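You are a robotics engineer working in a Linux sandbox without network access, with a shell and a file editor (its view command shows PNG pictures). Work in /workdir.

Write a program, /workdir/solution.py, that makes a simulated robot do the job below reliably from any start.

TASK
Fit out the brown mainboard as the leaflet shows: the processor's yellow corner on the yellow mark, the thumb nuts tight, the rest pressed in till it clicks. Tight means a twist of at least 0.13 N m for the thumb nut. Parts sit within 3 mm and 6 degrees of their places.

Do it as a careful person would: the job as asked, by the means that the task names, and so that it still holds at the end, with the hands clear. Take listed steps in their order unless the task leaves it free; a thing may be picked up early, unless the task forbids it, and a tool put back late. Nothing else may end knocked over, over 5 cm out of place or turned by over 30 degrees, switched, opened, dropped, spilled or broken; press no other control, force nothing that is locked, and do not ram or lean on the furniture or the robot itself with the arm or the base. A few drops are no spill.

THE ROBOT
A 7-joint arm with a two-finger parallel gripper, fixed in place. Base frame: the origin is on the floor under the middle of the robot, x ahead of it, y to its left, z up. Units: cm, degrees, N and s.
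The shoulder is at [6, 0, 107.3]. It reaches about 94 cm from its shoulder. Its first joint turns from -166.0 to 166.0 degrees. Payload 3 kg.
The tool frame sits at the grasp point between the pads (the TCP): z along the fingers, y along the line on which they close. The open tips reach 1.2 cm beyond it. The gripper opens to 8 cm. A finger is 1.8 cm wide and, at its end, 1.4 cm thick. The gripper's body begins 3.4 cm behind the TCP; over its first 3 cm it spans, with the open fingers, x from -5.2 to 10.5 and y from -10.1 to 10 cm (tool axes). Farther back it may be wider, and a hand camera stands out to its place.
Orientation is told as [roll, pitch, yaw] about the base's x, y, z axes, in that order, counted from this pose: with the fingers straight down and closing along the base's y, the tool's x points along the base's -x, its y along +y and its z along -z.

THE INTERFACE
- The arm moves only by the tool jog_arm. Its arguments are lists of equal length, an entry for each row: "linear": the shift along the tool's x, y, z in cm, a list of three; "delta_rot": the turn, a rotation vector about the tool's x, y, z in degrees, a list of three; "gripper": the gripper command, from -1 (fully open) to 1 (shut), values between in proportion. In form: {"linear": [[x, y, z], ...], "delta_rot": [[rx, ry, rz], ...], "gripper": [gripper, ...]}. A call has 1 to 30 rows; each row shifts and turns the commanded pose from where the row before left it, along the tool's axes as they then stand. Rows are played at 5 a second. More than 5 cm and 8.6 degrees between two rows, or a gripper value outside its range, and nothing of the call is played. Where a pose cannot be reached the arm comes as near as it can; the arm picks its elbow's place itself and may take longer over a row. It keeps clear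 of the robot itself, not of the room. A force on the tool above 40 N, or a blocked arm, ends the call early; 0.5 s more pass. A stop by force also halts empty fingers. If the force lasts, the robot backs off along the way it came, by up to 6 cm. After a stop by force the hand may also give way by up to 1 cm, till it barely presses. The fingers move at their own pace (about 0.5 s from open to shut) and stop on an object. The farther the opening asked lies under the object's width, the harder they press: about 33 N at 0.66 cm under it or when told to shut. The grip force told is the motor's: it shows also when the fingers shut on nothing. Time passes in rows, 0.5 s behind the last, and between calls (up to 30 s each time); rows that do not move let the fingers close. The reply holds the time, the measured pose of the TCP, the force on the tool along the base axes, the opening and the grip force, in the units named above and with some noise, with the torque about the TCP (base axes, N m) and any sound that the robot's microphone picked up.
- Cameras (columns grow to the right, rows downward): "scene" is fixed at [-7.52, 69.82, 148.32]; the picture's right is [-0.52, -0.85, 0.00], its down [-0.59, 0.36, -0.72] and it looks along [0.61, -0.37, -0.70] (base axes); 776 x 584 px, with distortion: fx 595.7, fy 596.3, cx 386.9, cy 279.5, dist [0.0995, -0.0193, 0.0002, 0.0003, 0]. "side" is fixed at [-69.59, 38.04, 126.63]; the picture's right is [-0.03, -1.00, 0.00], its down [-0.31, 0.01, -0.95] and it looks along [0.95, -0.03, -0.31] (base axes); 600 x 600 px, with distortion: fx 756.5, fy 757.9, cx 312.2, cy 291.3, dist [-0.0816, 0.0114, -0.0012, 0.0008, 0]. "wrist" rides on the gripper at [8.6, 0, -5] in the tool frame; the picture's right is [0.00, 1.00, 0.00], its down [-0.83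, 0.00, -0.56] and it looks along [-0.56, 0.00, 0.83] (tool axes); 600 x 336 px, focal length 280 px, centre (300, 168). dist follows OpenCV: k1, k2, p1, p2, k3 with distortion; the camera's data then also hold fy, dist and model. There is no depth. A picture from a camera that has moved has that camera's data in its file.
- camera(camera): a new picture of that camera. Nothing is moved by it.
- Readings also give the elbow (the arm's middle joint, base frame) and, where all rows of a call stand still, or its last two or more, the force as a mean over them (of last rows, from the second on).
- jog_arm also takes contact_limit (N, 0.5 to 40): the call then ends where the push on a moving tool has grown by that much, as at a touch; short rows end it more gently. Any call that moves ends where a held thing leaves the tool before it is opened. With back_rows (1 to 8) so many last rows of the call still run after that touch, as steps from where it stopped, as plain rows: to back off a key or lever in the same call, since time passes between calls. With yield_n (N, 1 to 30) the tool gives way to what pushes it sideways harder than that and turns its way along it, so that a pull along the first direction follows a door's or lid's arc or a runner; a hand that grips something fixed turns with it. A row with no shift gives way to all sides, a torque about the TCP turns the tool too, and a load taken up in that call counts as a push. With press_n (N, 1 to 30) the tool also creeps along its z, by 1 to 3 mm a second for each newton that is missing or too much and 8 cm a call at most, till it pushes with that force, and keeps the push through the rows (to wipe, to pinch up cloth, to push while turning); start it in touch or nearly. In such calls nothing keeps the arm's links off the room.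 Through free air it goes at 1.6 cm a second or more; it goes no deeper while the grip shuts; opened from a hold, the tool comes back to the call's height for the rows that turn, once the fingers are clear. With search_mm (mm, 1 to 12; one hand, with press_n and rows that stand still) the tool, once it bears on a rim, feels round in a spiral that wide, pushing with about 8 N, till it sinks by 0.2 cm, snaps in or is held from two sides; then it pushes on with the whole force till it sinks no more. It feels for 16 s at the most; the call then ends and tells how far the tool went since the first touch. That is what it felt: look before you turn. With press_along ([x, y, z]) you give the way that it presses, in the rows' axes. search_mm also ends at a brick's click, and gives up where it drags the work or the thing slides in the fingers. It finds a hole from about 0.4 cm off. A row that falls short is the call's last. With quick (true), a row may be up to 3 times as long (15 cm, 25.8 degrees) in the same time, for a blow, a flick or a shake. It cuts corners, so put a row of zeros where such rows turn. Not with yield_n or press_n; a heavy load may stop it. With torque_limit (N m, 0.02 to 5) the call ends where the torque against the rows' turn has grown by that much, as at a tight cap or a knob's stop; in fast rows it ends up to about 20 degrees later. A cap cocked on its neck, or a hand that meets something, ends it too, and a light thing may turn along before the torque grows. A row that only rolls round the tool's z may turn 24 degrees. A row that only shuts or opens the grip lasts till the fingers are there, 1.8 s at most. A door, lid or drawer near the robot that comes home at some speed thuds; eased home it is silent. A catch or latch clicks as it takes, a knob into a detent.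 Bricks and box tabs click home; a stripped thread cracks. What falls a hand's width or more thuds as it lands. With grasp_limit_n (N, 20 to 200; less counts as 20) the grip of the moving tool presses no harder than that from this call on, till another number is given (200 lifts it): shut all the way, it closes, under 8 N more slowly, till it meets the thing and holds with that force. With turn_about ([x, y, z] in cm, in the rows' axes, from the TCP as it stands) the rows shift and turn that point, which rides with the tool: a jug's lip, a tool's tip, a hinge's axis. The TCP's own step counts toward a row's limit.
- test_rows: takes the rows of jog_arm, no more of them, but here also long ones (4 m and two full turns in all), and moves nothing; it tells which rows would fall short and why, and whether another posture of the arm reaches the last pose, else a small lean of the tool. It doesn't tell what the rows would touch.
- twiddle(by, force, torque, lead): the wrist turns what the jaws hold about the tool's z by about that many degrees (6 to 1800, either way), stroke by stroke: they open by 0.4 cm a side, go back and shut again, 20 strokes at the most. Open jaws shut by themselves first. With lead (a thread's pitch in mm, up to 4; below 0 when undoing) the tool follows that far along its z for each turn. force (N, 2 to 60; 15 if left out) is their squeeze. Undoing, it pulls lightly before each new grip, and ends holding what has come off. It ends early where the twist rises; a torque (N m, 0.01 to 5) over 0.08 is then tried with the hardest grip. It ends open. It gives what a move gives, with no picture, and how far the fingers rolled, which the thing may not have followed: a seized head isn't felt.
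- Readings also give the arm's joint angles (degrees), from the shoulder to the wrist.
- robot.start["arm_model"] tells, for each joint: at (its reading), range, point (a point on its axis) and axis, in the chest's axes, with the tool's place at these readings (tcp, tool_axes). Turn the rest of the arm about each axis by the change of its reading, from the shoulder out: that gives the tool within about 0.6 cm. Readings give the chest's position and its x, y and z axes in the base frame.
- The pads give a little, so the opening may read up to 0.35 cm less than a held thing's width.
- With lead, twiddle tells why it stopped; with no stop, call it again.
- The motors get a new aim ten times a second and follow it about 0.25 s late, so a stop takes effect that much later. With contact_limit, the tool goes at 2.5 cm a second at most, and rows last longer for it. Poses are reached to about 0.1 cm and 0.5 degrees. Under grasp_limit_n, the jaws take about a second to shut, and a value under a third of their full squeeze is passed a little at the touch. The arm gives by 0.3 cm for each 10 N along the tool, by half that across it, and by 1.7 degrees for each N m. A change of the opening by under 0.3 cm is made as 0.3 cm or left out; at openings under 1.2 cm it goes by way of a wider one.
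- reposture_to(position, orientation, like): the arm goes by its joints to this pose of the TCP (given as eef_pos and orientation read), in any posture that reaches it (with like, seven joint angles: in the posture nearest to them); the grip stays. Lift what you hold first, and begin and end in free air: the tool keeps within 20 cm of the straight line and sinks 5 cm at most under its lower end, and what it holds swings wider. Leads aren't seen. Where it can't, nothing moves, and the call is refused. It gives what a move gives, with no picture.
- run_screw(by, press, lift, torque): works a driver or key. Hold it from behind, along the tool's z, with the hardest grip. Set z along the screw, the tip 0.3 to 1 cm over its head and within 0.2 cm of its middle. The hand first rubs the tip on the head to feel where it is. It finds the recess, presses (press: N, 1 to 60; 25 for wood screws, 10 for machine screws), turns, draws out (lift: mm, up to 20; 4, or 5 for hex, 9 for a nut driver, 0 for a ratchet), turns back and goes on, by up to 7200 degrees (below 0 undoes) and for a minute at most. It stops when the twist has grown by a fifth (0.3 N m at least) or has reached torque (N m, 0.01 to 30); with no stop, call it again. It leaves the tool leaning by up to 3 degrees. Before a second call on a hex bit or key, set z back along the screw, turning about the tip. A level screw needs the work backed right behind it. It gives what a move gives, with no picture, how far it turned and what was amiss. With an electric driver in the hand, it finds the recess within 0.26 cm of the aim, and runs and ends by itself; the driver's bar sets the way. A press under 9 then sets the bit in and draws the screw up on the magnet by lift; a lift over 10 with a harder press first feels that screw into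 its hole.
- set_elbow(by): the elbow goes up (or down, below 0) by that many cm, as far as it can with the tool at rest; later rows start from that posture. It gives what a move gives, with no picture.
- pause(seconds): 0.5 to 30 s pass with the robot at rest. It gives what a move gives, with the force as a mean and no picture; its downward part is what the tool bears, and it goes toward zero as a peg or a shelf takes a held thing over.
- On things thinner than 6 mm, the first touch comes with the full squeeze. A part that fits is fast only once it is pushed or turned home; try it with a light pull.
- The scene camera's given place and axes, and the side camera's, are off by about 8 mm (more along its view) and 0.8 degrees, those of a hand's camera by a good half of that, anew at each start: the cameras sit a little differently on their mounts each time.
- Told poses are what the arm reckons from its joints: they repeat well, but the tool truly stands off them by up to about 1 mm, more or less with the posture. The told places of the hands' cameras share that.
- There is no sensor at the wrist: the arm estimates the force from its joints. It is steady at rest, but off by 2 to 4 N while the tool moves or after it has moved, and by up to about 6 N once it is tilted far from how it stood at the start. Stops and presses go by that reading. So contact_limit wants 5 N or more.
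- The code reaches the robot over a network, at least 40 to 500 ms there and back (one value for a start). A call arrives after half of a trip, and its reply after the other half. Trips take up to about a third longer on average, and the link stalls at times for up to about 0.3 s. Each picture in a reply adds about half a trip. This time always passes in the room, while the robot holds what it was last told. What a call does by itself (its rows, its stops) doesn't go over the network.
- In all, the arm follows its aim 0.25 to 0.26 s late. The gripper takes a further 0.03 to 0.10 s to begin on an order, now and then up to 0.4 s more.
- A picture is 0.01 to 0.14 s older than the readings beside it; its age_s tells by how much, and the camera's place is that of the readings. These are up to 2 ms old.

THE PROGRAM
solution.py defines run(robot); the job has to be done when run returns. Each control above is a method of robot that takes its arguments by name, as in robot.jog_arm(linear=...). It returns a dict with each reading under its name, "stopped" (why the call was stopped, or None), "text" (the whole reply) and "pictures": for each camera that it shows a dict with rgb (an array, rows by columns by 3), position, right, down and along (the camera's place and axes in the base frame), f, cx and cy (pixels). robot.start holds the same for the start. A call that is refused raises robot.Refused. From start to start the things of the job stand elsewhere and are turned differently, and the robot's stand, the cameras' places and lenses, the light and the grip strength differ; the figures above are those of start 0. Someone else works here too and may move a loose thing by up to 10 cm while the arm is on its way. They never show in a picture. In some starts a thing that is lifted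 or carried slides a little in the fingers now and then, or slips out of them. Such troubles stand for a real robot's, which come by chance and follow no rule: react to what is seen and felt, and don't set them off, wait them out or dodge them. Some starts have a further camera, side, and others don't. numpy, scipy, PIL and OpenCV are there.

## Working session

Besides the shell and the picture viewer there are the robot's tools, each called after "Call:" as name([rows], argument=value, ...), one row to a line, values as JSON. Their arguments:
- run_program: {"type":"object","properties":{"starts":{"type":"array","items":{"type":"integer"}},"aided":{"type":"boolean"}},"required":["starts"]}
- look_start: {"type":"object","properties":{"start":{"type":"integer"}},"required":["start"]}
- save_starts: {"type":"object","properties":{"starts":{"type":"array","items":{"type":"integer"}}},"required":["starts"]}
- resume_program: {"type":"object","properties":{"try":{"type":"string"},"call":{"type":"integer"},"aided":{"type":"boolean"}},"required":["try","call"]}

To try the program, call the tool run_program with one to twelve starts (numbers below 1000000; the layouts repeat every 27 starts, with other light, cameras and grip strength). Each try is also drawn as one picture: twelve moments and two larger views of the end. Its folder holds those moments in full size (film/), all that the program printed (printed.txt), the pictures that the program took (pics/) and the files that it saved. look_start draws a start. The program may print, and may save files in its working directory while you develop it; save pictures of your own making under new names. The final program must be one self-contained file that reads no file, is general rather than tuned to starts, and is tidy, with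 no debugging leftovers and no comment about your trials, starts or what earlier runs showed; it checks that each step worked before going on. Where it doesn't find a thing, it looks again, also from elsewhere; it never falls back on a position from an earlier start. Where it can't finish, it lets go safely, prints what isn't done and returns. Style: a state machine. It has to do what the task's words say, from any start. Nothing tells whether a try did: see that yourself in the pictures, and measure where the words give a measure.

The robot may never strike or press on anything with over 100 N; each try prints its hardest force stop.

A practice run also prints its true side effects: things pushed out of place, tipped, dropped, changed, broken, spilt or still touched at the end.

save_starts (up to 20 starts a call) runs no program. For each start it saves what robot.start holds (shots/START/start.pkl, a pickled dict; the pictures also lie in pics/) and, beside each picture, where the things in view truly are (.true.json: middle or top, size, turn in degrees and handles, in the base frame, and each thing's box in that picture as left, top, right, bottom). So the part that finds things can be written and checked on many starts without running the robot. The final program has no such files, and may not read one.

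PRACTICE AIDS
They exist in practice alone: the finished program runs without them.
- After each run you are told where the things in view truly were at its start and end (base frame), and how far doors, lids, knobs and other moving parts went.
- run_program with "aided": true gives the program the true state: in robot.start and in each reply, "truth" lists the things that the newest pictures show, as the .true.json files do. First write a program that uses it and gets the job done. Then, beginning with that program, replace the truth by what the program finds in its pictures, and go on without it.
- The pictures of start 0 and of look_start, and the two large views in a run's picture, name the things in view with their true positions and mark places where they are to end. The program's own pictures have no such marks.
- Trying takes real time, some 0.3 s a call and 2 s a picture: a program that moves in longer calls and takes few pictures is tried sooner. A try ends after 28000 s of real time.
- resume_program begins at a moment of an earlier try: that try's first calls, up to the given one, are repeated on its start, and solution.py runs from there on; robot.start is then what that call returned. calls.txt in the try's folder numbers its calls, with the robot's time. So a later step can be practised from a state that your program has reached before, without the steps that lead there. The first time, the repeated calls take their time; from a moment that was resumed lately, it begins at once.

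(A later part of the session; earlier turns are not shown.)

```bash
cd /workdir && for S in 80 81 82 83 85 88 89; do echo "--- $S"; grep -n -B3 -A1 "== \(search\|dropped\|examine\|take_back\|make_room\|press\)\|missed\|failed\|!!\|nudged\|felt" runs/045_start$S/log.txt | grep -v "^--" | cut -d- -f2- | cut -c1-150 | awk '!s[$0]++' | grep -v "== choose\|== approach\|== take \|== lift" | head -24; done
```

```text
--- 80
123 t278  lifted [ 0.01 -0.01 -0.06]r[-0. -0. -0.] [-1.84 -0.14  0.1 ] 7.12
123 t278  == carry blue drive
96:124 t280  !! stopped in row 10: the held thing left the tool; the commanded pose is now the measured one
2.4   2.64  3.61]r[179.7  -0.7   0. ] [-11.6    5.27   5.57]r[176.8  32.1  -0.4] [20.8, 44.7, 33.3, 103.1, -34.0, 43.1, -83.3]
98:125 t280  == dropped blue drive
99:125 t280  == search blue drive
131 t293 #30 sight [sup 0.97 col 0.73 m 2.30 flat  at [-17.1   7.2  -1. ] up [-0.  0.  1.]] blue drive
197 t427 #43 board [sup 0.81 n 1053 at [-0.02  0.04 -0.03]] d [-0.02  0.04 -0.03]r[ 0.  -0.  -0.1] 0.81 0.81
197 t427 #44 sits [sup 0.96 n 59 at [ 8.92 -1.75  3.66]] d [ 0.04 -0.08  0.56]r[ 0.4  0.3 -0. ]
197 t427  == tighten thumb nut
155:212 t512  !! stopped: the twist at the wrist rose to the torque asked for
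212 t512  twiddle True  [0.0, 0.0, 1.0]] | fingers rolled: 12.0 | strokes: 2 | stopped: the twist at the wrist rose to the torque asked for
235 t552 #50 board [sup 0.80 n 621 at [ 0.05 -0.03  0.01]] d [ 0.05 -0.03  0.01]r[-0.   0.  -0.1] 0.80 0.80
235 t552 #51 sits [sup 0.88 n 58 at [1.22 6.01 3.67]] d [ 0.05 -0.06  0.53]r[0.6 0.2 0. ]
235 t552  == tighten thumb nut
178:250 t637  !! stopped: the twist at the wrist rose to the torque asked for
250 t637  twiddle True  [0.0, 0.0, 1.0]] | fingers rolled: 28.0 | strokes: 2 | stopped: the twist at the wrist rose to the torque asked for
271 t673 #57 board [sup 0.81 n 444 at [ 0.07  0.02 -0.01]] d [ 0.07  0.02 -0.01]r[-0.   0.  -0.2] 0.81 0.82
271 t673 #58 sits [sup 0.95 n 59 at [9.   6.03 3.61]] d [ 0.02 -0.07  0.5 ]r[ 0.5 -0.3 -0. ]
271 t673  == tighten thumb nut
201:286 t759  !! stopped: the twist at the wrist rose to the torque asked for
286 t759  twiddle True  [0.0, 0.0, 1.0]] | fingers rolled: 22.0 | strokes: 2 | stopped: the twist at the wrist rose to the torque asked for
308 t797 #64 board [sup 0.84 n 889 at [ 0.12 -0.02  0.  ]] d [ 0.12 -0.02  0.  ]r[ 0.  -0.  -0.4] 0.84 0.84
308 t797 #65 sits [sup 0.96 n 58 at [ 1.26 -1.73  3.65]] d [0.05 0.   0.52]r[0.1 0.2 0.1]
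--- 81
41 t109  lowered [ 0.02 -0.02  0.09]r[-0.1 -0.1  0. ] [-0.35 -1.63  2.5 ] False
43 t111  pushed [0.01 0.   0.05]r[-0.1  0.   0. ] [-0.77 -0.78  4.3 ] False
43 t111  == release processor
37:45 t114  !! stopped in row 2: the held thing left the tool; the commanded pose is now the measured one
46 t114 #19 board [sup 0.75 n 492 at [-0.05  0.03 -0.01]] d [-0.05  0.03 -0.01]r[0. 0. 0.] 0.75 0.74
52 t129  shut 3.72 3.80 [-0.85 -0.71 -0.1 ] [-0.04 -0.05 -0.04]r[0.1 0.  0.3]
48:53 t131  !! stopped in row 8: the held thing left the tool; the commanded pose is now the measured one
53 t131  lifted [ 0.06 -0.02  0.47]r[-0.  -0.1  0. ] [-0.43  0.85 -0.4 ] 0.00
50:53 t131  == dropped square heat sink
51:53 t131  == search square heat sink
60 t146 #22 sight [sup 0.88 col 0.64 m 2.17 flat  at [-31.8  -0.2  -0.9] up [ 0. -0.  1.]] square heat sink
177 t367 #39 board [sup 0.79 n 470 at [0.05 0.03 0.02]] d [0.05 0.03 0.02]r[ 0. -0. -0.] 0.79 0.79
177 t367  == insert blue drive
182 t373  lowered [-0.1  -0.01  0.02]r[0.1 0.3 0.1] [-1.62 -0.5   1.6 ] False
144:188 t380  !! stopped in row 2: the force on the tool passed its limit at 40 N (the readings are from after the stop); the commanded pose is now th
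188 t380  pushed [-0.13 -0.03 -0.1 ]r[0.1 0.2 0.1] [ 0.5 -1.2  4.8] True
229 t449 #48 board [sup 0.80 n 502 at [ 0.02  0.04 -0.03]] d [ 0.02  0.04 -0.03]r[-0.   0.  -0.1] 0.80 0.79
229 t449 #49 sits [sup 0.87 n 65 at [1.16 6.09 3.59]] d [ 0.03 -0.05  0.5 ]r[ 0.9 -0.  -0.2]
229 t449  == tighten thumb nut
184:244 t532  !! stopped: the twist at the wrist rose to the torque asked for
244 t532  twiddle True e hardest at 40 N | fingers rolled: 51.0 | strokes: 2 | stopped: the twist at the wrist rose to the torque asked for
265 t562 #55 board [sup 0.85 n 1011 at [ 0.05  0.08 -0.02]] d [ 0.05  0.08 -0.02]r[ 0.   0.  -0.1] 0.85 0.85
265 t562 #56 sits [sup 0.98 n 58 at [ 9.   -1.68  3.62]] d [ 0.05 -0.04  0.51]r[ 0.3  0.4 -0.2]
265 t562  == tighten thumb nut
--- 82
42 t121  lowered [0.03 0.02 0.16]r[ 0.2  0.  -0.2] [-0.14 -2.97  1.8 ] False
44 t124  pushed [ 0.03 -0.02  0.14]r[ 0.2  0.1 -0.2] [ 0.85 -1.55  4.8 ] False
44 t124  == release processor
37:46 t126  !! stopped in row 2: the held thing left the tool; the commanded pose is now the measured one
47 t126 #19 board [sup 0.77 n 613 at [-0.01  0.02  0.04]] d [-0.01  0.02  0.04]r[ 0.  0. -0.] 0.77 0.77
47 t126 #20 sits [sup 0.86 n 188 at [5.   2.17 0.56]] d [ 0.01 -0.04  0.07]r[ 0.1 -0.  -0.2]
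41:47 t126  == examine square heat sink
51 t136 #21 sight [sup 0.83 col 0.65 m 2.11 flat  at [-39.4  -2.7  -0.9] up [-0. -0.  1.]] square heat sink
70 t178  == release square heat sink
74 t184  plan narrow heat sink NONE
61:74 t184  == make_room narrow heat sink
74 t184  plan narrow heat sink cost 0.1 skew (0, 0) w 1.4 at [0.   0.   0.66] lean 0 yaw 35 -> seat [11.   2.2  1. ] lean 0 yaw 0
205 t431 #44 board [sup 0.82 n 938 at [-0.01  0.07 -0.01]] d [-0.01  0.07 -0.01]r[-0.  -0.  -0.1] 0.82 0.82
205 t431 #45 sits [sup 0.98 n 63 at [ 8.91 -1.72  3.66]] d [ 0.03 -0.08  0.54]r[ 0.8  0.1 -0.1]
205 t431  == tighten thumb nut
160:220 t517  !! stopped: the twist at the wrist rose to the torque asked for
220 t517  twiddle True  [0.0, 0.0, 1.0]] | fingers rolled: 42.0 | strokes: 2 | stopped: the twist at the wrist rose to the torque asked for
241 t552 #51 board [sup 0.79 n 589 at [ 0.01 -0.01  0.01]] d [ 0.01 -0.01  0.01]r[-0.   0.1 -0.2] 0.79 0.78
241 t552 #52 sits [sup 0.88 n 60 at [1.15 6.05 3.63]] d [ 0.01 -0.04  0.49]r[0.5 0.2 0. ]
241 t552  == tighten thumb nut
183:256 t634  !! stopped: the twist at the wrist rose to the torque asked for
256 t634  twiddle True  [0.0, 0.0, 1.0]] | fingers rolled: 12.0 | strokes: 2 | stopped: the twist at the wrist rose to the torque asked for
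279 t671 #58 board [sup 0.82 n 454 at [ 0.02  0.02 -0.  ]] d [ 0.02  0.02 -0.  ]r[-0.   0.  -0.2] 0.82 0.82
279 t671 #59 sits [sup 0.94 n 59 at [8.95 6.02 3.63]] d [ 0.01 -0.07  0.51]r[ 0.6 -0.3 -0. ]
--- 83
71 t164 #24 hover [sup 0.94 col 0.87 m 1.98 flat  at [-43.    3.4  -2.3] up [-1.  0. -0.]] d [ 0.04 -0.02  0.03]r[0.  0.  0.3]
71 t164  hover2 [sup 0.97 col 0.76 m 2.23 flat  at [-43.    3.4  -2.3] up [1. 0. 0.]] d [ 0.03 -0.02  0.02]r[ -64.2 -168.1   -0. ]
60:71 t164  == examine narrow heat sink
75 t174 #25 sight [sup 0.96 col 0.82 m 2.39 flat  at [-43.    3.4  -2.3] up [1. 0. 0.]] narrow heat sink
204 t395 #44 board [sup 0.84 n 988 at [ 0.01  0.03 -0.  ]] d [ 0.01  0.03 -0.  ]r[-0.   0.  -0.1] 0.84 0.84
204 t395 #45 sits [sup 0.95 n 59 at [ 8.95 -1.76  3.65]] d [ 0.05 -0.07  0.53]r[0.3 0.2 0.2]
204 t395  == tighten thumb nut
159:219 t477  !! stopped: the twist at the wrist rose to the torque asked for
219 t477  twiddle True  [0.0, 0.0, 1.0]] | fingers rolled: 27.0 | strokes: 2 | stopped: the twist at the wrist rose to the torque asked for
241 t510 #51 board [sup 0.78 n 606 at [ 0.07 -0.05  0.01]] d [ 0.07 -0.05  0.01]r[-0.   0.  -0.2] 0.78 0.78
241 t510 #52 sits [sup 0.91 n 57 at [1.25 6.03 3.65]] d [ 0.05 -0.02  0.52]r[0.  0.6 0.1]
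241 t510  == tighten thumb nut
182:256 t591  !! stopped: the twist at the wrist rose to the torque asked for
256 t591  twiddle True  [0.0, 0.0, 1.0]] | fingers rolled: 28.0 | strokes: 2 | stopped: the twist at the wrist rose to the torque asked for
280 t626 #58 board [sup 0.80 n 433 at [ 0.09 -0.01 -0.01]] d [ 0.09 -0.01 -0.01]r[-0.   0.  -0.2] 0.80 0.81
280 t626 #59 sits [sup 0.98 n 59 at [9.03 5.97 3.62]] d [ 0.01 -0.09  0.51]r[ 0.3 -0.1 -0.2]
280 t626  == tighten thumb nut
205:295 t707  !! stopped: the twist at the wrist rose to the torque asked for
295 t707  twiddle True  [0.0, 0.0, 1.0]] | fingers rolled: 22.0 | strokes: 2 | stopped: the twist at the wrist rose to the torque asked for
317 t741 #65 board [sup 0.84 n 853 at [ 0.15 -0.06 -0.01]] d [ 0.15 -0.06 -0.01]r[-0.  -0.  -0.4] 0.84 0.85
317 t741 #66 sits [sup 0.99 n 56 at [ 1.29 -1.75  3.64]] d [0.05 0.01 0.52]r[-0.2  0.6  0. ]
317 t741  == tighten thumb nut
228:332 t820  !! stopped: the twist at the wrist rose to the torque asked for
332 t820  twiddle True  [0.0, 0.0, 1.0]] | fingers rolled: 22.0 | strokes: 2 | stopped: the twist at the wrist rose to the torque asked for
--- 85
179 t330 #42 board [sup 0.76 n 934 at [-0.02  0.06 -0.01]] d [-0.02  0.06 -0.01]r[-0.  -0.  -0.1] 0.76 0.76
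179 t330 #43 sits [sup 0.86 n 58 at [ 8.95 -1.68  3.64]] d [ 0.07 -0.04  0.51]r[0.3 0.4 0.2]
179 t330  == tighten thumb nut
141:194 t409  !! stopped: the twist at the wrist rose to the torque asked for
194 t409  twiddle True  [0.0, 0.0, 1.0]] | fingers rolled: 11.0 | strokes: 2 | stopped: the twist at the wrist rose to the torque asked for
216 t439 #49 board [sup 0.69 n 552 at [ 0.07 -0.03  0.  ]] d [ 0.07 -0.03  0.  ]r[-0.   0.1 -0.1] 0.69 0.68
216 t439 #50 sits [sup 0.86 n 59 at [1.2  6.05 3.6 ]] d [ 0.02 -0.02  0.47]r[0.5 0.1 0.1]
216 t439  == tighten thumb nut
164:231 t518  !! stopped: the twist at the wrist rose to the torque asked for
231 t518  twiddle True  [0.0, 0.0, 1.0]] | fingers rolled: 12.0 | strokes: 2 | stopped: the twist at the wrist rose to the torque asked for
253 t549 #56 board [sup 0.71 n 402 at [ 0.05  0.02 -0.02]] d [ 0.05  0.02 -0.02]r[ 0.   0.  -0.1] 0.71 0.71
253 t549 #57 sits [sup 0.97 n 58 at [8.98 6.08 3.58]] d [ 0.02 -0.02  0.48]r[0.6 0.1 0.2]
253 t549  == tighten thumb nut
187:268 t629  !! stopped: the twist at the wrist rose to the torque asked for
268 t629  twiddle True  [0.0, 0.0, 1.0]] | fingers rolled: 22.0 | strokes: 2 | stopped: the twist at the wrist rose to the torque asked for
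291 t661 #63 board [sup 0.72 n 702 at [ 0.06  0.01 -0.03]] d [ 0.06  0.01 -0.03]r[-0.   0.  -0.1] 0.72 0.73
291 t661 #64 sits [sup 0.81 n 54 at [ 1.19 -1.74  3.64]] d [ 0.03 -0.05  0.54]r[ 0.6  0.1 -0. ]
291 t661  == tighten thumb nut
210:306 t740  !! stopped: the twist at the wrist rose to the torque asked for
306 t740  twiddle True  [0.0, 0.0, 1.0]] | fingers rolled: 12.0 | strokes: 2 | stopped: the twist at the wrist rose to the torque asked for
309 t742  plan orange fan cost 0.5 skew (0, 0) w 5.8 at [0.   0.   0.84] lean 0 yaw -7 -> seat [5.  2.2 4. ] lean 0 yaw 0
311 t746 #67 hover [sup 0.23 col -0.71 m 0.46 flat UNSURE at [34.3 -3.1 -0.9] up [ 0. -0.  1.]] d [ 0.24 -0.09  0.  ]r[-0.  -0.  -0.5]
218:311 t746  == search orange fan
318 t761 #68 sight [sup 0.88 col 0.42 m 1.96 flat  at [35.1  4.7 -0.9] up [0. 0. 1.]] orange fan
--- 88
181 t332 #40 board [sup 0.88 n 995 at [ 0.03  0.06 -0.02]] d [ 0.03  0.06 -0.02]r[ 0. -0.  0.] 0.88 0.88
181 t332 #41 sits [sup 0.96 n 60 at [ 8.97 -1.69  3.65]] d [ 0.05 -0.05  0.53]r[ 0.3  0.1 -0. ]
181 t332  == tighten thumb nut
139:196 t412  !! stopped: the twist at the wrist rose to the torque asked for
196 t412  twiddle True  [0.0, 0.0, 1.0]] | fingers rolled: 28.0 | strokes: 2 | stopped: the twist at the wrist rose to the torque asked for
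205 t425  shut 1.69 1.74 [-1.77 -1.06  1.7 ] [ 0.01 -0.05  0.01]r[-0.2  0.2 -0. ]
151:206 t428  !! stopped in row 9: the held thing left the tool; the commanded pose is now the measured one
206 t428  lifted [0.02 0.01 0.25]r[ 0.  -0.1 -0. ] [0.14 0.99 2.4 ] 0.00
153:206 t428  == dropped thumb nut
154:206 t428  == search thumb nut
213 t442 #45 sight [sup 0.93 col 0.77 m 2.05 flat  at [30.4 -7.2  0.2] up [0. 0. 1.]] thumb nut
235 t480 #50 board [sup 0.82 n 553 at [0.06 0.06 0.02]] d [0.06 0.06 0.02]r[-0.  0.  0.] 0.82 0.82
235 t480 #51 sits [sup 0.87 n 61 at [1.18 6.11 3.66]] d [ 0.03 -0.06  0.51]r[ 0.2  0.  -0.1]
235 t480  == tighten thumb nut
176:250 t559  !! stopped: the twist at the wrist rose to the torque asked for
250 t559  twiddle True  [0.0, 0.0, 1.0]] | fingers rolled: 12.0 | strokes: 2 | stopped: the twist at the wrist rose to the torque asked for
272 t592 #57 board [sup 0.87 n 405 at [0.04 0.07 0.02]] d [0.04 0.07 0.02]r[ 0.  0. -0.] 0.87 0.86
272 t592 #58 sits [sup 0.95 n 61 at [8.96 6.11 3.65]] d [ 0.01 -0.06  0.51]r[ 0.3  0.1 -0. ]
272 t592  == tighten thumb nut
199:287 t673  !! stopped: the twist at the wrist rose to the torque asked for
287 t673  twiddle True  [0.0, 0.0, 1.0]] | fingers rolled: 22.0 | strokes: 2 | stopped: the twist at the wrist rose to the torque asked for
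308 t705 #64 board [sup 0.86 n 867 at [0.09 0.07 0.01]] d [0.09 0.07 0.01]r[ 0.1 -0.  -0.1] 0.86 0.86
308 t705 #65 sits [sup 0.94 n 55 at [ 1.23 -1.64  3.64]] d [ 0.05 -0.01  0.5 ]r[-0.2  0.1 -0.1]
308 t705  == tighten thumb nut
--- 89
124 t254 #31 board [sup 0.79 n 433 at [-0.01 -0.02 -0.  ]] d [-0.01 -0.02 -0.  ]r[ 0. -0.  0.] 0.79 0.79
124 t254  == insert blue drive
128 t259  lowered [-0.03 -0.03  0.22]r[ 0.2 -0.1 -0.1] [-1.77 -0.22 -1.1 ] False
100:135 t267  !! stopped in row 2: the force on the tool passed its limit at 40 N (the readings are from after the stop); the commanded pose is now th
135 t267  pushed [-0.1  -0.05 -0.2 ]r[-0.  -0.1 -0.1] [-0.21 -0.64  2.4 ] True
144 t288  lifted [-0.04  0.01 -0.06]r[-0. -0. -0.] [ 1.34 -0.78 -3.5 ] 5.79
144 t288  == carry finned cooler
113:145 t290  !! stopped in row 4: the held thing left the tool; the commanded pose is now the measured one
127.2   -0.3] [17.07  0.64  5.8 ]r[-127.2  127.3    0.3] [1.8, 32.4, 21.0, 118.7, -20.8, 32.2, -7.3]
115:146 t290  == dropped finned cooler
116:146 t290  == search finned cooler
153 t305 #33 sight [sup 0.82 col 0.80 m 2.39 flat  at [21.7  0.2 -0. ] up [0. 0. 1.]] finned cooler
198 t390 #43 board [sup 0.89 n 956 at [ 0.   -0.   -0.01]] d [ 0.   -0.   -0.01]r[ 0.  -0.   0.1] 0.89 0.89
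198 t390 #44 sits [sup 0.99 n 58 at [ 8.97 -1.73  3.64]] d [ 0.07 -0.03  0.52]r[ 0.1  0.2 -0.2]
198 t390  == tighten thumb nut
156:213 t473  !! stopped: the twist at the wrist rose to the torque asked for
213 t473  twiddle True e hardest at 40 N | fingers rolled: 45.0 | strokes: 2 | stopped: the twist at the wrist rose to the torque asked for
235 t506 #50 board [sup 0.80 n 561 at [ 0.07 -0.05  0.01]] d [ 0.07 -0.05  0.01]r[ 0. -0. -0.] 0.80 0.80
235 t506 #51 sits [sup 0.87 n 57 at [1.21 6.01 3.65]] d [ 0.04 -0.04  0.51]r[ 0.2  0.3 -0. ]
235 t506  == tighten thumb nut
179:250 t586  !! stopped: the twist at the wrist rose to the torque asked for
250 t586  twiddle True e hardest at 40 N | fingers rolled: 23.0 | strokes: 2 | stopped: the twist at the wrist rose to the torque asked for
274 t622 #57 board [sup 0.86 n 358 at [ 0.05  0.01 -0.  ]] d [ 0.05  0.01 -0.  ]r[-0.  0. -0.] 0.86 0.87
274 t622 #58 sits [sup 0.97 n 58 at [8.98 6.   3.64]] d [ 0.02 -0.1   0.52]r[-0.1 -0.3  0. ]
```

```bash
cd /workdir && ls && cat build.sh && wc -l src/*.py && cat mk.py
```

```text
__pycache__
ba.py
ba5.npy
board1.pkl
build.sh
cal.pkl
dbg.py
dev.py
e1.py
e2.py
e3.py
e4.py
ed.py
ex.sh
fake.py
found0.pkl
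found1.pkl
found12.pkl
found13.pkl
found17.pkl
found18.pkl
found2.pkl
found22.pkl
found24.pkl
found26.pkl
found3.pkl
found7.pkl
frames.pkl
frames2.pkl
frames3.pkl
hand.py
meas.py
mk.py
models0.py
mont.py
o001.jpg
o002.jpg
o003.jpg
o004.jpg
o005.jpg
o006.jpg
o007.jpg
o008.jpg
o009.jpg
o010.jpg
o011.jpg
o012.jpg
o013.jpg
o014.jpg
o015.jpg
o016.jpg
o017.jpg
o018.jpg
par.sh
pics
rp.py
runs
seq.sh
shots
sift_cal.py
solution.py
src
src_v17
src_v34
src_v36
src_v41
src_v45
st.py
start0
sv.py
t1.py
t10.py
t11.py
t12.py
t13.py
t14.py
t15.py
t16.py
t17.py
t18.py
t19.py
t2.py
t20.py
t21.py
t22.py
t23.py
t24.py
t25.py
t26.py
t27.py
t28.py
t29.py
t3.py
t30.py
t31.py
t32.py
t33.py
t34.py
t35.py
t36.py
t37.py
t4.py
t40.py
t41.py
t42.py
t43.py
t5.py
t50.py
t51.py
t52.py
t53.py
t54.py
t55.py
t56.py
t57.py
t58.py
t59.py
t6.py
t60.py
t61.py
t7.py
t8.py
t9.py
tab.py
view
x1.py
x2.py
x3.py
x4.py
x5.py
x6.py
x7.py
x8.py
xlib.py
#!/bin/sh
cd /workdir
if [ "$1" = final ]; then cat src/[a-y]_*.py | grep -v '^ *log(' > solution.py; else cat src/[a-z]_*.py > solution.py; fi
python -m py_compile solution.py && wc -l solution.py
   138 src/a_geom.py
   210 src/b_arm.py
   304 src/c_vision.py
   258 src/d_things.py
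   368 src/e_plan.py
   282 src/f_find.py
   709 src/g_job.py
    69 src/z_dev.py
  2338 total
import sys,pickle,numpy as np
run,call,body=sys.argv[1],int(sys.argv[2]),sys.argv[3]
S=[]
with open(f'runs/{run}/states.pkl','rb') as f:
    while True:
        try: S.append(pickle.load(f))
        except EOFError: break
s=[q for q in S if q['call']<=call][-1]
import glob
src=''.join(open(f).read() for f in sorted(glob.glob('src/[a-z]_*.py')))
L=lambda x: None if x is None else np.asarray(x).tolist()
R=dict(call=call,frame=L(s['frame']),mount=L(s['mount']),gains=L(s['gains']),board=L(s['board']),opening=s['opening'],parts=[(n,L(p),bool(f),se,bool(d),bool(m)) for n,p,f,se,d,m in s['parts']])
open('solution.py','w').write(src+f"\nRESUME={R!r}\nFRAME=RESUME['frame']\n"+(open(body).read() if body!='-' else ''))
print('state of call',s['call'])
```

```bash
cd /workdir && cat src/g_job.py | sed -n 1,380p
```

```text
# ---------------------------------------------------------------------------------------------
# The job, as a state machine
# ---------------------------------------------------------------------------------------------

TOUCH = 7.0                             # the force at which a careful move stops, in N
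PROBING = 10.0                          # the push that takes a card into the mouth of its slot
SOFT = 16.0                             # the hardest push that the cell is given
FIRM = 28.0                             # and any other part
PULL = 28.0                             # the hardest pull
NARROWER = 0.8                          # how much narrower than planned a held part may prove
STEADY = 19.0                           # the pull that is kept up on a part that is wedged
STROKES = 9                             # long turns of the wrist that run a nut down
TORQUES = (0.16, 0.15, 0.14, 0.14)      # the twists that it is then tried with, in N m
ROLLS = 12                              # strokes that take the cell all the way round
TWISTS = (0, 9, -9, 20, -20, 35, -35)   # how far a part may have turned in the fingers
PATIENCE = 7                            # how many setbacks a part may have
CLUTTER = Boxes.of([(-50, 46, -17, 17, TABLE, 5.4)])    # what parts may fill while they are not found
LAID = {PROCESSOR: 0.25, COOLER: 0.25, NUT: 0.72}       # parts without a click: how high over the seat they may stop
SLOTTED = {MEMORY: 0.65, GRAPHICS: 0.6, NETWORK: 0.4}   # cards: the height under which they are in their slots
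NUDGES = [size * way for size in (0.17, 0.33) for way in (X, -X, Y, -Y)] + [0.5 * X, -0.5 * X]  # where else to feel
EASIEST_FIRST = [FAN, MEMORY, DRIVE, COOLER, SQUARE_SINK, NARROW_SINK, GRAPHICS, NETWORK, PROCESSOR, NUT, CELL]

# Views as (x, y) aimed at, distance, yaw and tilt.
TOUR = [((0, 0), 28, 0, 20), ((-8, 2), 17, -80, -20), ((-7, 3), 17, 0, 40), ((6, 0), 16, 0, -25),
        ((8, 0), 17, 80, -20), ((6, -3), 17, 170, 10)]
SURVEY = [((22, -1), 26, 90, 15), ((29, -1), 33, 0, 20), ((35, -1), 26, -90, 20),
          ((-25, -1), 26, -90, 15), ((-32, -1), 33, 0, 20), ((-37, -1), 26, 90, 20)]
SWEEP = [((x, y), 27, None, 15) for x, y in ((-46, -6), (-44, 10), (-28, 8), (-26, -8), (-6, -6), (-4, 10), (10, 8),
                                             (12, -8), (28, -8), (26, 10), (40, 8), (42, -6))]


class Job:
    """Each state is a method that does one step, checks it, and returns the state to go on with."""

    def __init__(self, robot):
        self.robot, self.arm = robot, Arm(robot)
        self.parts = [Part(kind) for kind in KINDS for _ in kind.seats]
        self.board = np.eye(4)          # where the board is now
        self.part = None                # the part being worked on
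        self.move = None                # the move planned for it
        self.way = None                 # from its grasp to where the hand comes in from
        self.grasp = None               # the tool in its frame while it is held
        self.clue = None                # a point near which it is looked for
        self.jams = 0                   # how often it has stuck on its way in, in this move

    def run(self):
        state = self.find_board
        while state:
            log("==", state.__name__, self.part.kind.name if self.part else "")
            state = state()

    # Moving

    @property
    def others(self):
        return [part for part in self.parts if part is not self.part]

    def obstacles(self, parts):
        return boxes_of(parts, FIXED + BOARD_BOXES.at(self.board))

    def ruled_out(self):
        """Where the part is not to be looked for."""
        part = self.part
        return boxes_of(self.others) + Part(part.kind, part.mistaken).boxes.grown(0.6)

    def surroundings(self):
        """All that the hand has to keep clear of on its way."""
        parts = self.parts if self.grasp is None else self.others
        unknown = self.grasp is None and any(part.pose is None for part in parts)
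        return self.obstacles(parts) + CLUTTER if unknown and self.move is None else self.obstacles(parts)

    def travel(self, end):
        """Takes the hand, and what it holds, over everything to a pose. True if it got there."""
        arm = self.arm
        load = None if self.grasp is None else self.part.kind.body.at(inverse(self.grasp))
        for again in (False, True):
            if again:
                self.go_home()
            path = route(arm, end, self.surroundings(), load)
            stopped = SHORT if path is None else arm.play(path)
            log("travel failed", path is None, stopped, end, arm.tool, arm.reply["joint angles"]) if stopped or gap(arm.tool, end)[0] > 1 else 0
            if stopped != SHORT:
                break
        return not stopped and gap(arm.tool, end)[0] < 1

    def go_home(self):
        """Brings the arm into its plain posture, with the hand high over the mat."""
        place = np.array([np.clip(self.arm.shoulder[0], -20, 20), -6, 28])
        home = pose(place, tool_axes(heading(place - self.arm.shoulder) - 45))
        if max(gap(self.arm.tool, home)) > 3:
            self.arm.unwind(home)

    def descend(self, end, way):
        """Comes in on a pose in stages, each of which corrects the one before. True if it got there."""
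        in_line = np.linalg.norm(np.cross((self.arm.tool - end)[:3, 3], unit(way))) < 0.15
        for distance in (np.linalg.norm(way), 2.0, 0.8, 0.0)[int(in_line):]:
            if self.arm.move(shifted(end, unit(way) * distance), contact_limit=TOUCH):
                break
        return gap(self.arm.tool, end)[0] < 0.3

    def let_go(self, place):
        """Opens the fingers round the part, which stands in that pose, and backs away from it."""
        arm = self.arm
        arm.ease()
        arm.set_fingers(openings(arm.width + 0.1)[1])
        self.part.pose, self.grasp = place, None
        arm.shift(way_out(arm, arm.tool, self.part.boxes, self.obstacles(self.others)), 1.5)

    # Looking

    def view_of(self, target, distance, yaw=None, tilt=0.0, others=()):
        """A list with a new view of the target, or an empty one."""
        self.move, self.arm.opening = None, FULL_OPENING
        end = viewpoint(self.arm, target, distance, self.surroundings(), yaw, tilt, others)
        return [self.arm.look()] if end is not None and self.travel(end) else []

    def views_from(self, wishes):
        return [view for aim, *wish in wishes for view in self.view_of(np.array([*aim, 0.0]), *wish)]

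    def views_around(self, target, distance, count):
        views = []
        for _ in range(count):
            views += self.view_of(target, distance, others=views)
        return views

    def sight(self, views, hints=(), near=None):
        """The likeliest sighting of the part; it may also be in a free holder."""
        kind = self.part.kind
        taken = [other.pose for other in self.others if other.kind is kind and other.pose is not None]
        free = [pose(place) for place in kind.holders if all(gap(pose(place), other)[0] > 1 for other in taken)]
        hints = [*hints, *(Sighting(place, True) for place in free)]
        sighting = Search(kind, views, self.ruled_out(), near).best(hints)
        log("sight", sighting, view=views, shape=kind.shape)
        return sighting

    def note(self, sighting, views, examined):
        """Takes a sighting for the part's place if it is sure, which is returned."""
        part = self.part
        part.pose, self.clue = sighting.pose if sighting.sure else None, sighting.pose[:3, 3]
        part.flat, part.views, part.examined, part.seat = sighting.flat, views, examined, None
        if sighting.sure and part.kind is CELL and not part.lying:
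            part.pose = self.true_to(CELL.nearest(part.pose, np.eye(4)), np.eye(4))
        return sighting.sure

    def board_in(self, view, place):
        """The board's pose as a view has it, with the part in that place; None if it isn't about where it was."""
        blockers = boxes_of(self.others + [Part(self.part.kind, place)]).grown(0.15)
        fits = [fit_edges(BOARD, self.board, [view], slack, reaches=reaches, blockers=blockers) for slack, reaches in
                (([0.12, 0.12, 0.12, 0.05, 0.05, 0.1], (4, 2)), ([0.6, 0.6, 0.1, 0.05, 0.05, 2], (20, 12, 6, 3, 2)))]
        fit = fits[1] if fits[1].support > fits[0].support + 0.1 else fits[0]
        log("board", fit, self.board, fits[0].support, fits[1].support, view=view, shape=BOARD)
        if fit.support < 0.3 and fit.count > 100:
            return None
        if fit is fits[1] or gap(fit.pose, self.board)[0] > 0.2:
            self.shift_board(fit.pose)
        return fit.pose

    def shift_board(self, place):
        """Takes note that the board, with all that is on it, has slid to a pose."""
        place = pose(place[:3, 3] * [1, 1, 0], turn(Z * heading(place[:3, 0])))
        for part in self.parts:
            if part.seat is not None:
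                part.pose = place @ inverse(self.board) @ part.pose
        self.board = place

    def check_grasp(self, view):
        """Measures how the part sits in the fingers, where it may have slid or turned. True if it is there."""
        arm, kind, tool = self.arm, self.part.kind, self.arm.tool
        if arm.width < max(0.1, self.move.width - NARROWER):
            return False
        if kind is CELL:
            return True                 # too little of it shows, and its slot centres it
        expected = tool @ inverse(self.grasp)
        fit = fit_edges(kind.shape, expected, [view], [0.15, 0.08, 0.1, 0.3, 0.3, 0.3], tool[:3, :3])
        if fit.support < 0.8:
            down, slack = -retreat(tool) @ tool[:3, :3], [0.3, 0.08, 0.3, 0.5 + np.hypot(*self.move.skew), 6, 0.5]
            rivals = [(fit.support + 0.2, fit)]
            for slide, angle in itertools.product(np.r_[np.outer([0, 0.5, 1.1], down), [0.6 * X, -0.6 * X]], TWISTS):
                change = pose(0.5 * Z + slide) @ about(Y, angle) @ pose(-0.5 * Z)
                rival = fit_edges(kind.shape, tool @ change @ inverse(self.grasp), [view], slack, tool[:3, :3])
                doubt = np.dot(gap(rival.pose, expected), [0.03, 0.004]) + 0.1 * (rival.count < 0.6 * fit.count)
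                rivals.append((rival.support - doubt, rival))
            fit = max(rivals, key=lambda entry: entry[0])[1]
        log("in hand", fit, expected, arm.width, view=view, shape=kind.shape)
        if fit.support > 0.3:
            self.grasp = inverse(fit.pose) @ tool
        return True

    def check_fins(self, view):
        """Makes sure that a held part with fins is the way round it was taken to be. If not, its pose is set right."""
        part, move, place = self.part, self.move, self.arm.tool @ inverse(self.grasp)
        change = inverse(place) @ Search(part.kind, [view], NOTHING).by_fins(place, 0.25)
        if gap(part.kind.nearest(change, np.eye(4)), np.eye(4))[1] < 10:
            return True
        log("fins", change)
        self.grasp, move.grasp = inverse(change) @ self.grasp, inverse(change) @ move.grasp
        part.pose, move.start, move.end = part.pose @ change, move.start @ change, move.end @ change
        return False

    def setback(self, state):
        """Counts a step that didn't work, and goes on with that state while there is patience left."""
        self.part.setbacks += 1
        return state if self.part.setbacks <= PATIENCE else self.give_up

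    # States: finding things

    def find_board(self):
        """Spots the board in the scene camera's picture, and then from above."""
        arm = self.arm
        for _ in range(2):
            data = self.robot.camera(camera="scene")["pictures"]["scene"]
            for guess in spot_board(View(data, told_pose(data)), (45, 0), 70, np.arange(69.0, 82, 3))[:3]:
                arm.frame = shifted(guess, 4 * Z)
                for view in self.view_of(0 * Z, 32, 0, 20):
                    view.pose = arm.frame @ view.pose
                    near = spot_board(view, guess[:3, 3], 28, guess[2, 3] + np.arange(-7.5, 8, 1.5))[0]
                    view.pose = inverse(near) @ view.pose
                    arm.gains = white_balance([view])
                    view.image *= arm.gains
                    fit = fit_edges(BOARD, self.board, [view], [2, 2, 2, 0.02, 0.02, 3], reaches=(16, 12, 8, 4, 2))
                    log("board", fit)
                    if fit.support > 0.45:
                        arm.frame = near @ fit.pose
                        return self.calibrate
        return self.give_up

    def calibrate(self):
        """Measures the board's pose and the wrist camera's true place from several sides."""
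        arm = self.arm
        views = self.views_from(TOUR)
        if len(views) < 3:
            return self.give_up
        fit = fit_edges(BOARD, self.board, views, [2, 2, 2, 0.02, 0.02, 3] + [0.5] * 6, reaches=(16, 12, 8, 4, 2, 2))
        log("calibrated", fit, len(views), fit.mount[:3, 3], rotvec(fit.mount[:3, :3]))
        arm.frame, arm.mount = arm.frame @ fit.pose, arm.mount @ fit.mount
        return self.survey if fit.support > 0.4 else self.give_up

    def survey(self):
        """Finds the parts on both sides of the board."""
        views = self.views_from(SURVEY)
        for self.part in sorted(self.parts, key=lambda part: EASIEST_FIRST.index(part.kind)):
            self.note(self.sight(views), views, False)
        for self.part in self.parts:
            if self.part.pose is None:
                self.look_closely(self.sight(self.part.views), self.part.views)
        return self.choose

    def look_closely(self, sighting, views):
        """Checks a sighting from near by. True if the part is found."""
        views = self.views_around(sighting.pose[:3, 3], 13 + self.part.kind.radius, 2) + views
        return self.note(self.sight(views, [sighting], self.part.pose), views, True)

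    def examine(self):
        """Measures a part that doesn't rest squarely."""
        found = self.look_closely(Sighting(self.part.pose, self.part.flat), self.part.views)
        return self.choose if found else self.setback(self.search)

    def search(self):
        """Looks for the part near the clue, and then all over the bench."""
        part = self.part
        last = [] if part.pose is None else [Sighting(part.pose, part.flat)]
        part.pose = part.seat = None
        for place in ([] if self.clue is None else [self.clue]) + [None]:
            views = self.views_from(SWEEP) if place is None else self.views_around(place * [1, 1, 0], 25, 3)
            if self.look_closely(self.sight(views, last), views):
                return self.choose
        return self.setback(self.uncover)

    def uncover(self):
        """Puts aside a part that leans on something, as that may be the one that is missing."""
        leaning = [part for part in self.others if part.pose is not None and part.seat is None and not part.flat]
        return self.put_aside(sorted(leaning, key=lambda part: -part.kind.radius))

    def refind_board(self):
        """Finds the board again after it has been moved."""
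        views = self.views_around(self.board[:3, 3], 30, 2)
        blockers = boxes_of([part for part in self.parts if part.seat is None])
        guesses = [self.board] + [spot_board(view, self.board[:3, 3], 30, [0.0])[0] for view in views]
        fits = [fit_edges(BOARD, guess, views, [2, 2, 0.05, 0.02, 0.02, 4], reaches=(12, 8, 4, 2), blockers=blockers)
                for guess in guesses if views]
        if fits:
            self.shift_board(max(fits, key=lambda fit: fit.support).pose)
        return self.choose

    # States: planning

    def free_seats(self, kind):
        return [seat for seat in kind.seats if all(other.seat != seat for other in self.others)]

    def plan(self, others, **options):
        move = Planner(self.arm, self.part, others, self.board, **options).next_move(self.free_seats(self.part.kind))
        log("plan", self.part.kind.name, move)
        return move

    def choose(self):
        """Picks the next part in the leaflet's order, and plans its move."""
        steps = [[part for part in self.parts if part.kind in step and not part.done] for step in STEPS]
        waiting = next(filter(None, steps), None)
        if waiting is None:
            return self.finish
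        shoulder = self.arm.shoulder
        waiting.sort(key=lambda part: (part.pose is None, KINDS.index(part.kind),
                                       0 if part.pose is None else -np.linalg.norm(part.pose[:3, 3] - shoulder)))
        unseen = [part for part in self.parts if part.pose is None and not part.setbacks]
        for self.part in unseen + waiting:
            part = self.part
            if part.pose is None:
                self.clue = np.array(part.kind.holders[0]) if part.kind.holders else None
                return self.search
            if not part.flat and not part.examined:
                return self.examine
            self.move = self.plan(self.others)
            if np.isfinite(self.move.cost):
                return self.approach
        return self.setback(self.make_room)

    def make_room(self):
        """Puts aside a loose part that is in the way of the one whose turn it is."""
        part = self.part
        needed = part.boxes + part.kind.body.at(self.board @ pose(self.free_seats(part.kind)))
        distances = {other: other.boxes.room(needed, 12).min() for other in self.others
                     if other.pose is not None and other.seat is None and other.kind.rests}
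        near = sorted((other for other in distances if distances[other] < 12), key=distances.get)
        for other in near[:3]:
            if np.isfinite(self.plan([p for p in self.others if p is not other]).cost):
                return self.put_aside([other] + near)
        return self.put_aside(near) if part.examined else self.examine

    def put_aside(self, parts):
        """Plans a move out of the way for the first of these parts that has one."""
        stuck = self.part
        for self.part in [part for part in parts if not part.moved_aside]:
            part = self.part
            if part.flat or part.examined or self.look_closely(Sighting(part.pose), part.views):
                self.move = self.plan(self.others, aside=True)
                if np.isfinite(self.move.cost):
                    return self.approach
        self.part = stuck
        return self.choose if stuck.pose is None else self.relocate

    def relocate(self):
        """Plans to put a part that has no way on down in a free spot, with the side down that is down now."""
        self.move = self.plan(self.others, aside=True, more_rests=(-self.part.pose[2, :3],))
        return self.approach if np.isfinite(self.move.cost) else self.choose

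    # States: moving a part

    def approach(self):
        """Goes to just short of the grasp, and makes sure that the part is where it was seen."""
        arm, part, move = self.arm, self.part, self.move
        arm.opening = openings(move.width, move.skew)[0]
        self.way = way_out(arm, move.tool, part.boxes, self.obstacles(self.others))
        if not self.travel(shifted(move.tool, self.way)):
            part.failed.append(move.tool)
            return self.setback(self.examine)
        view = arm.look()
        here = Search(part.kind, [view], self.ruled_out()).confirm(part.pose, part.flat)
        log("hover", here, part.pose, view=view, shape=part.kind.shape)
        self.clue = part.pose[:3, 3]
        if not here.sure and not (part.examined and here.support + here.colour > 0.6):
            part.failed.append(move.tool)
            return self.setback(self.search)
        best = Search(part.kind, [view] + part.views, self.ruled_out(), here.pose).best([here])
        place = part.kind.nearest(best.pose, move.start)
        log("hover2", best, part.pose)
        if gap(place, move.start)[0] > 0.6 or gap(place, move.start)[1] > 12:
            self.note(best, [view] + part.views, False)
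            return self.setback(self.search if part.pose is None else self.examine)
        if part.flat and best.flat and part.kind is not CELL:
            place = part.kind.nearest(here.pose, move.start)
        part.pose = move.start = self.true_to(place, move.start)
        return self.take

    def true_to(self, place, planned):
        """A measured pose, but for a round part without the turn about its axis, which tells nothing."""
        axis, count = self.part.kind.turns
        if count < 8:
            return place
```

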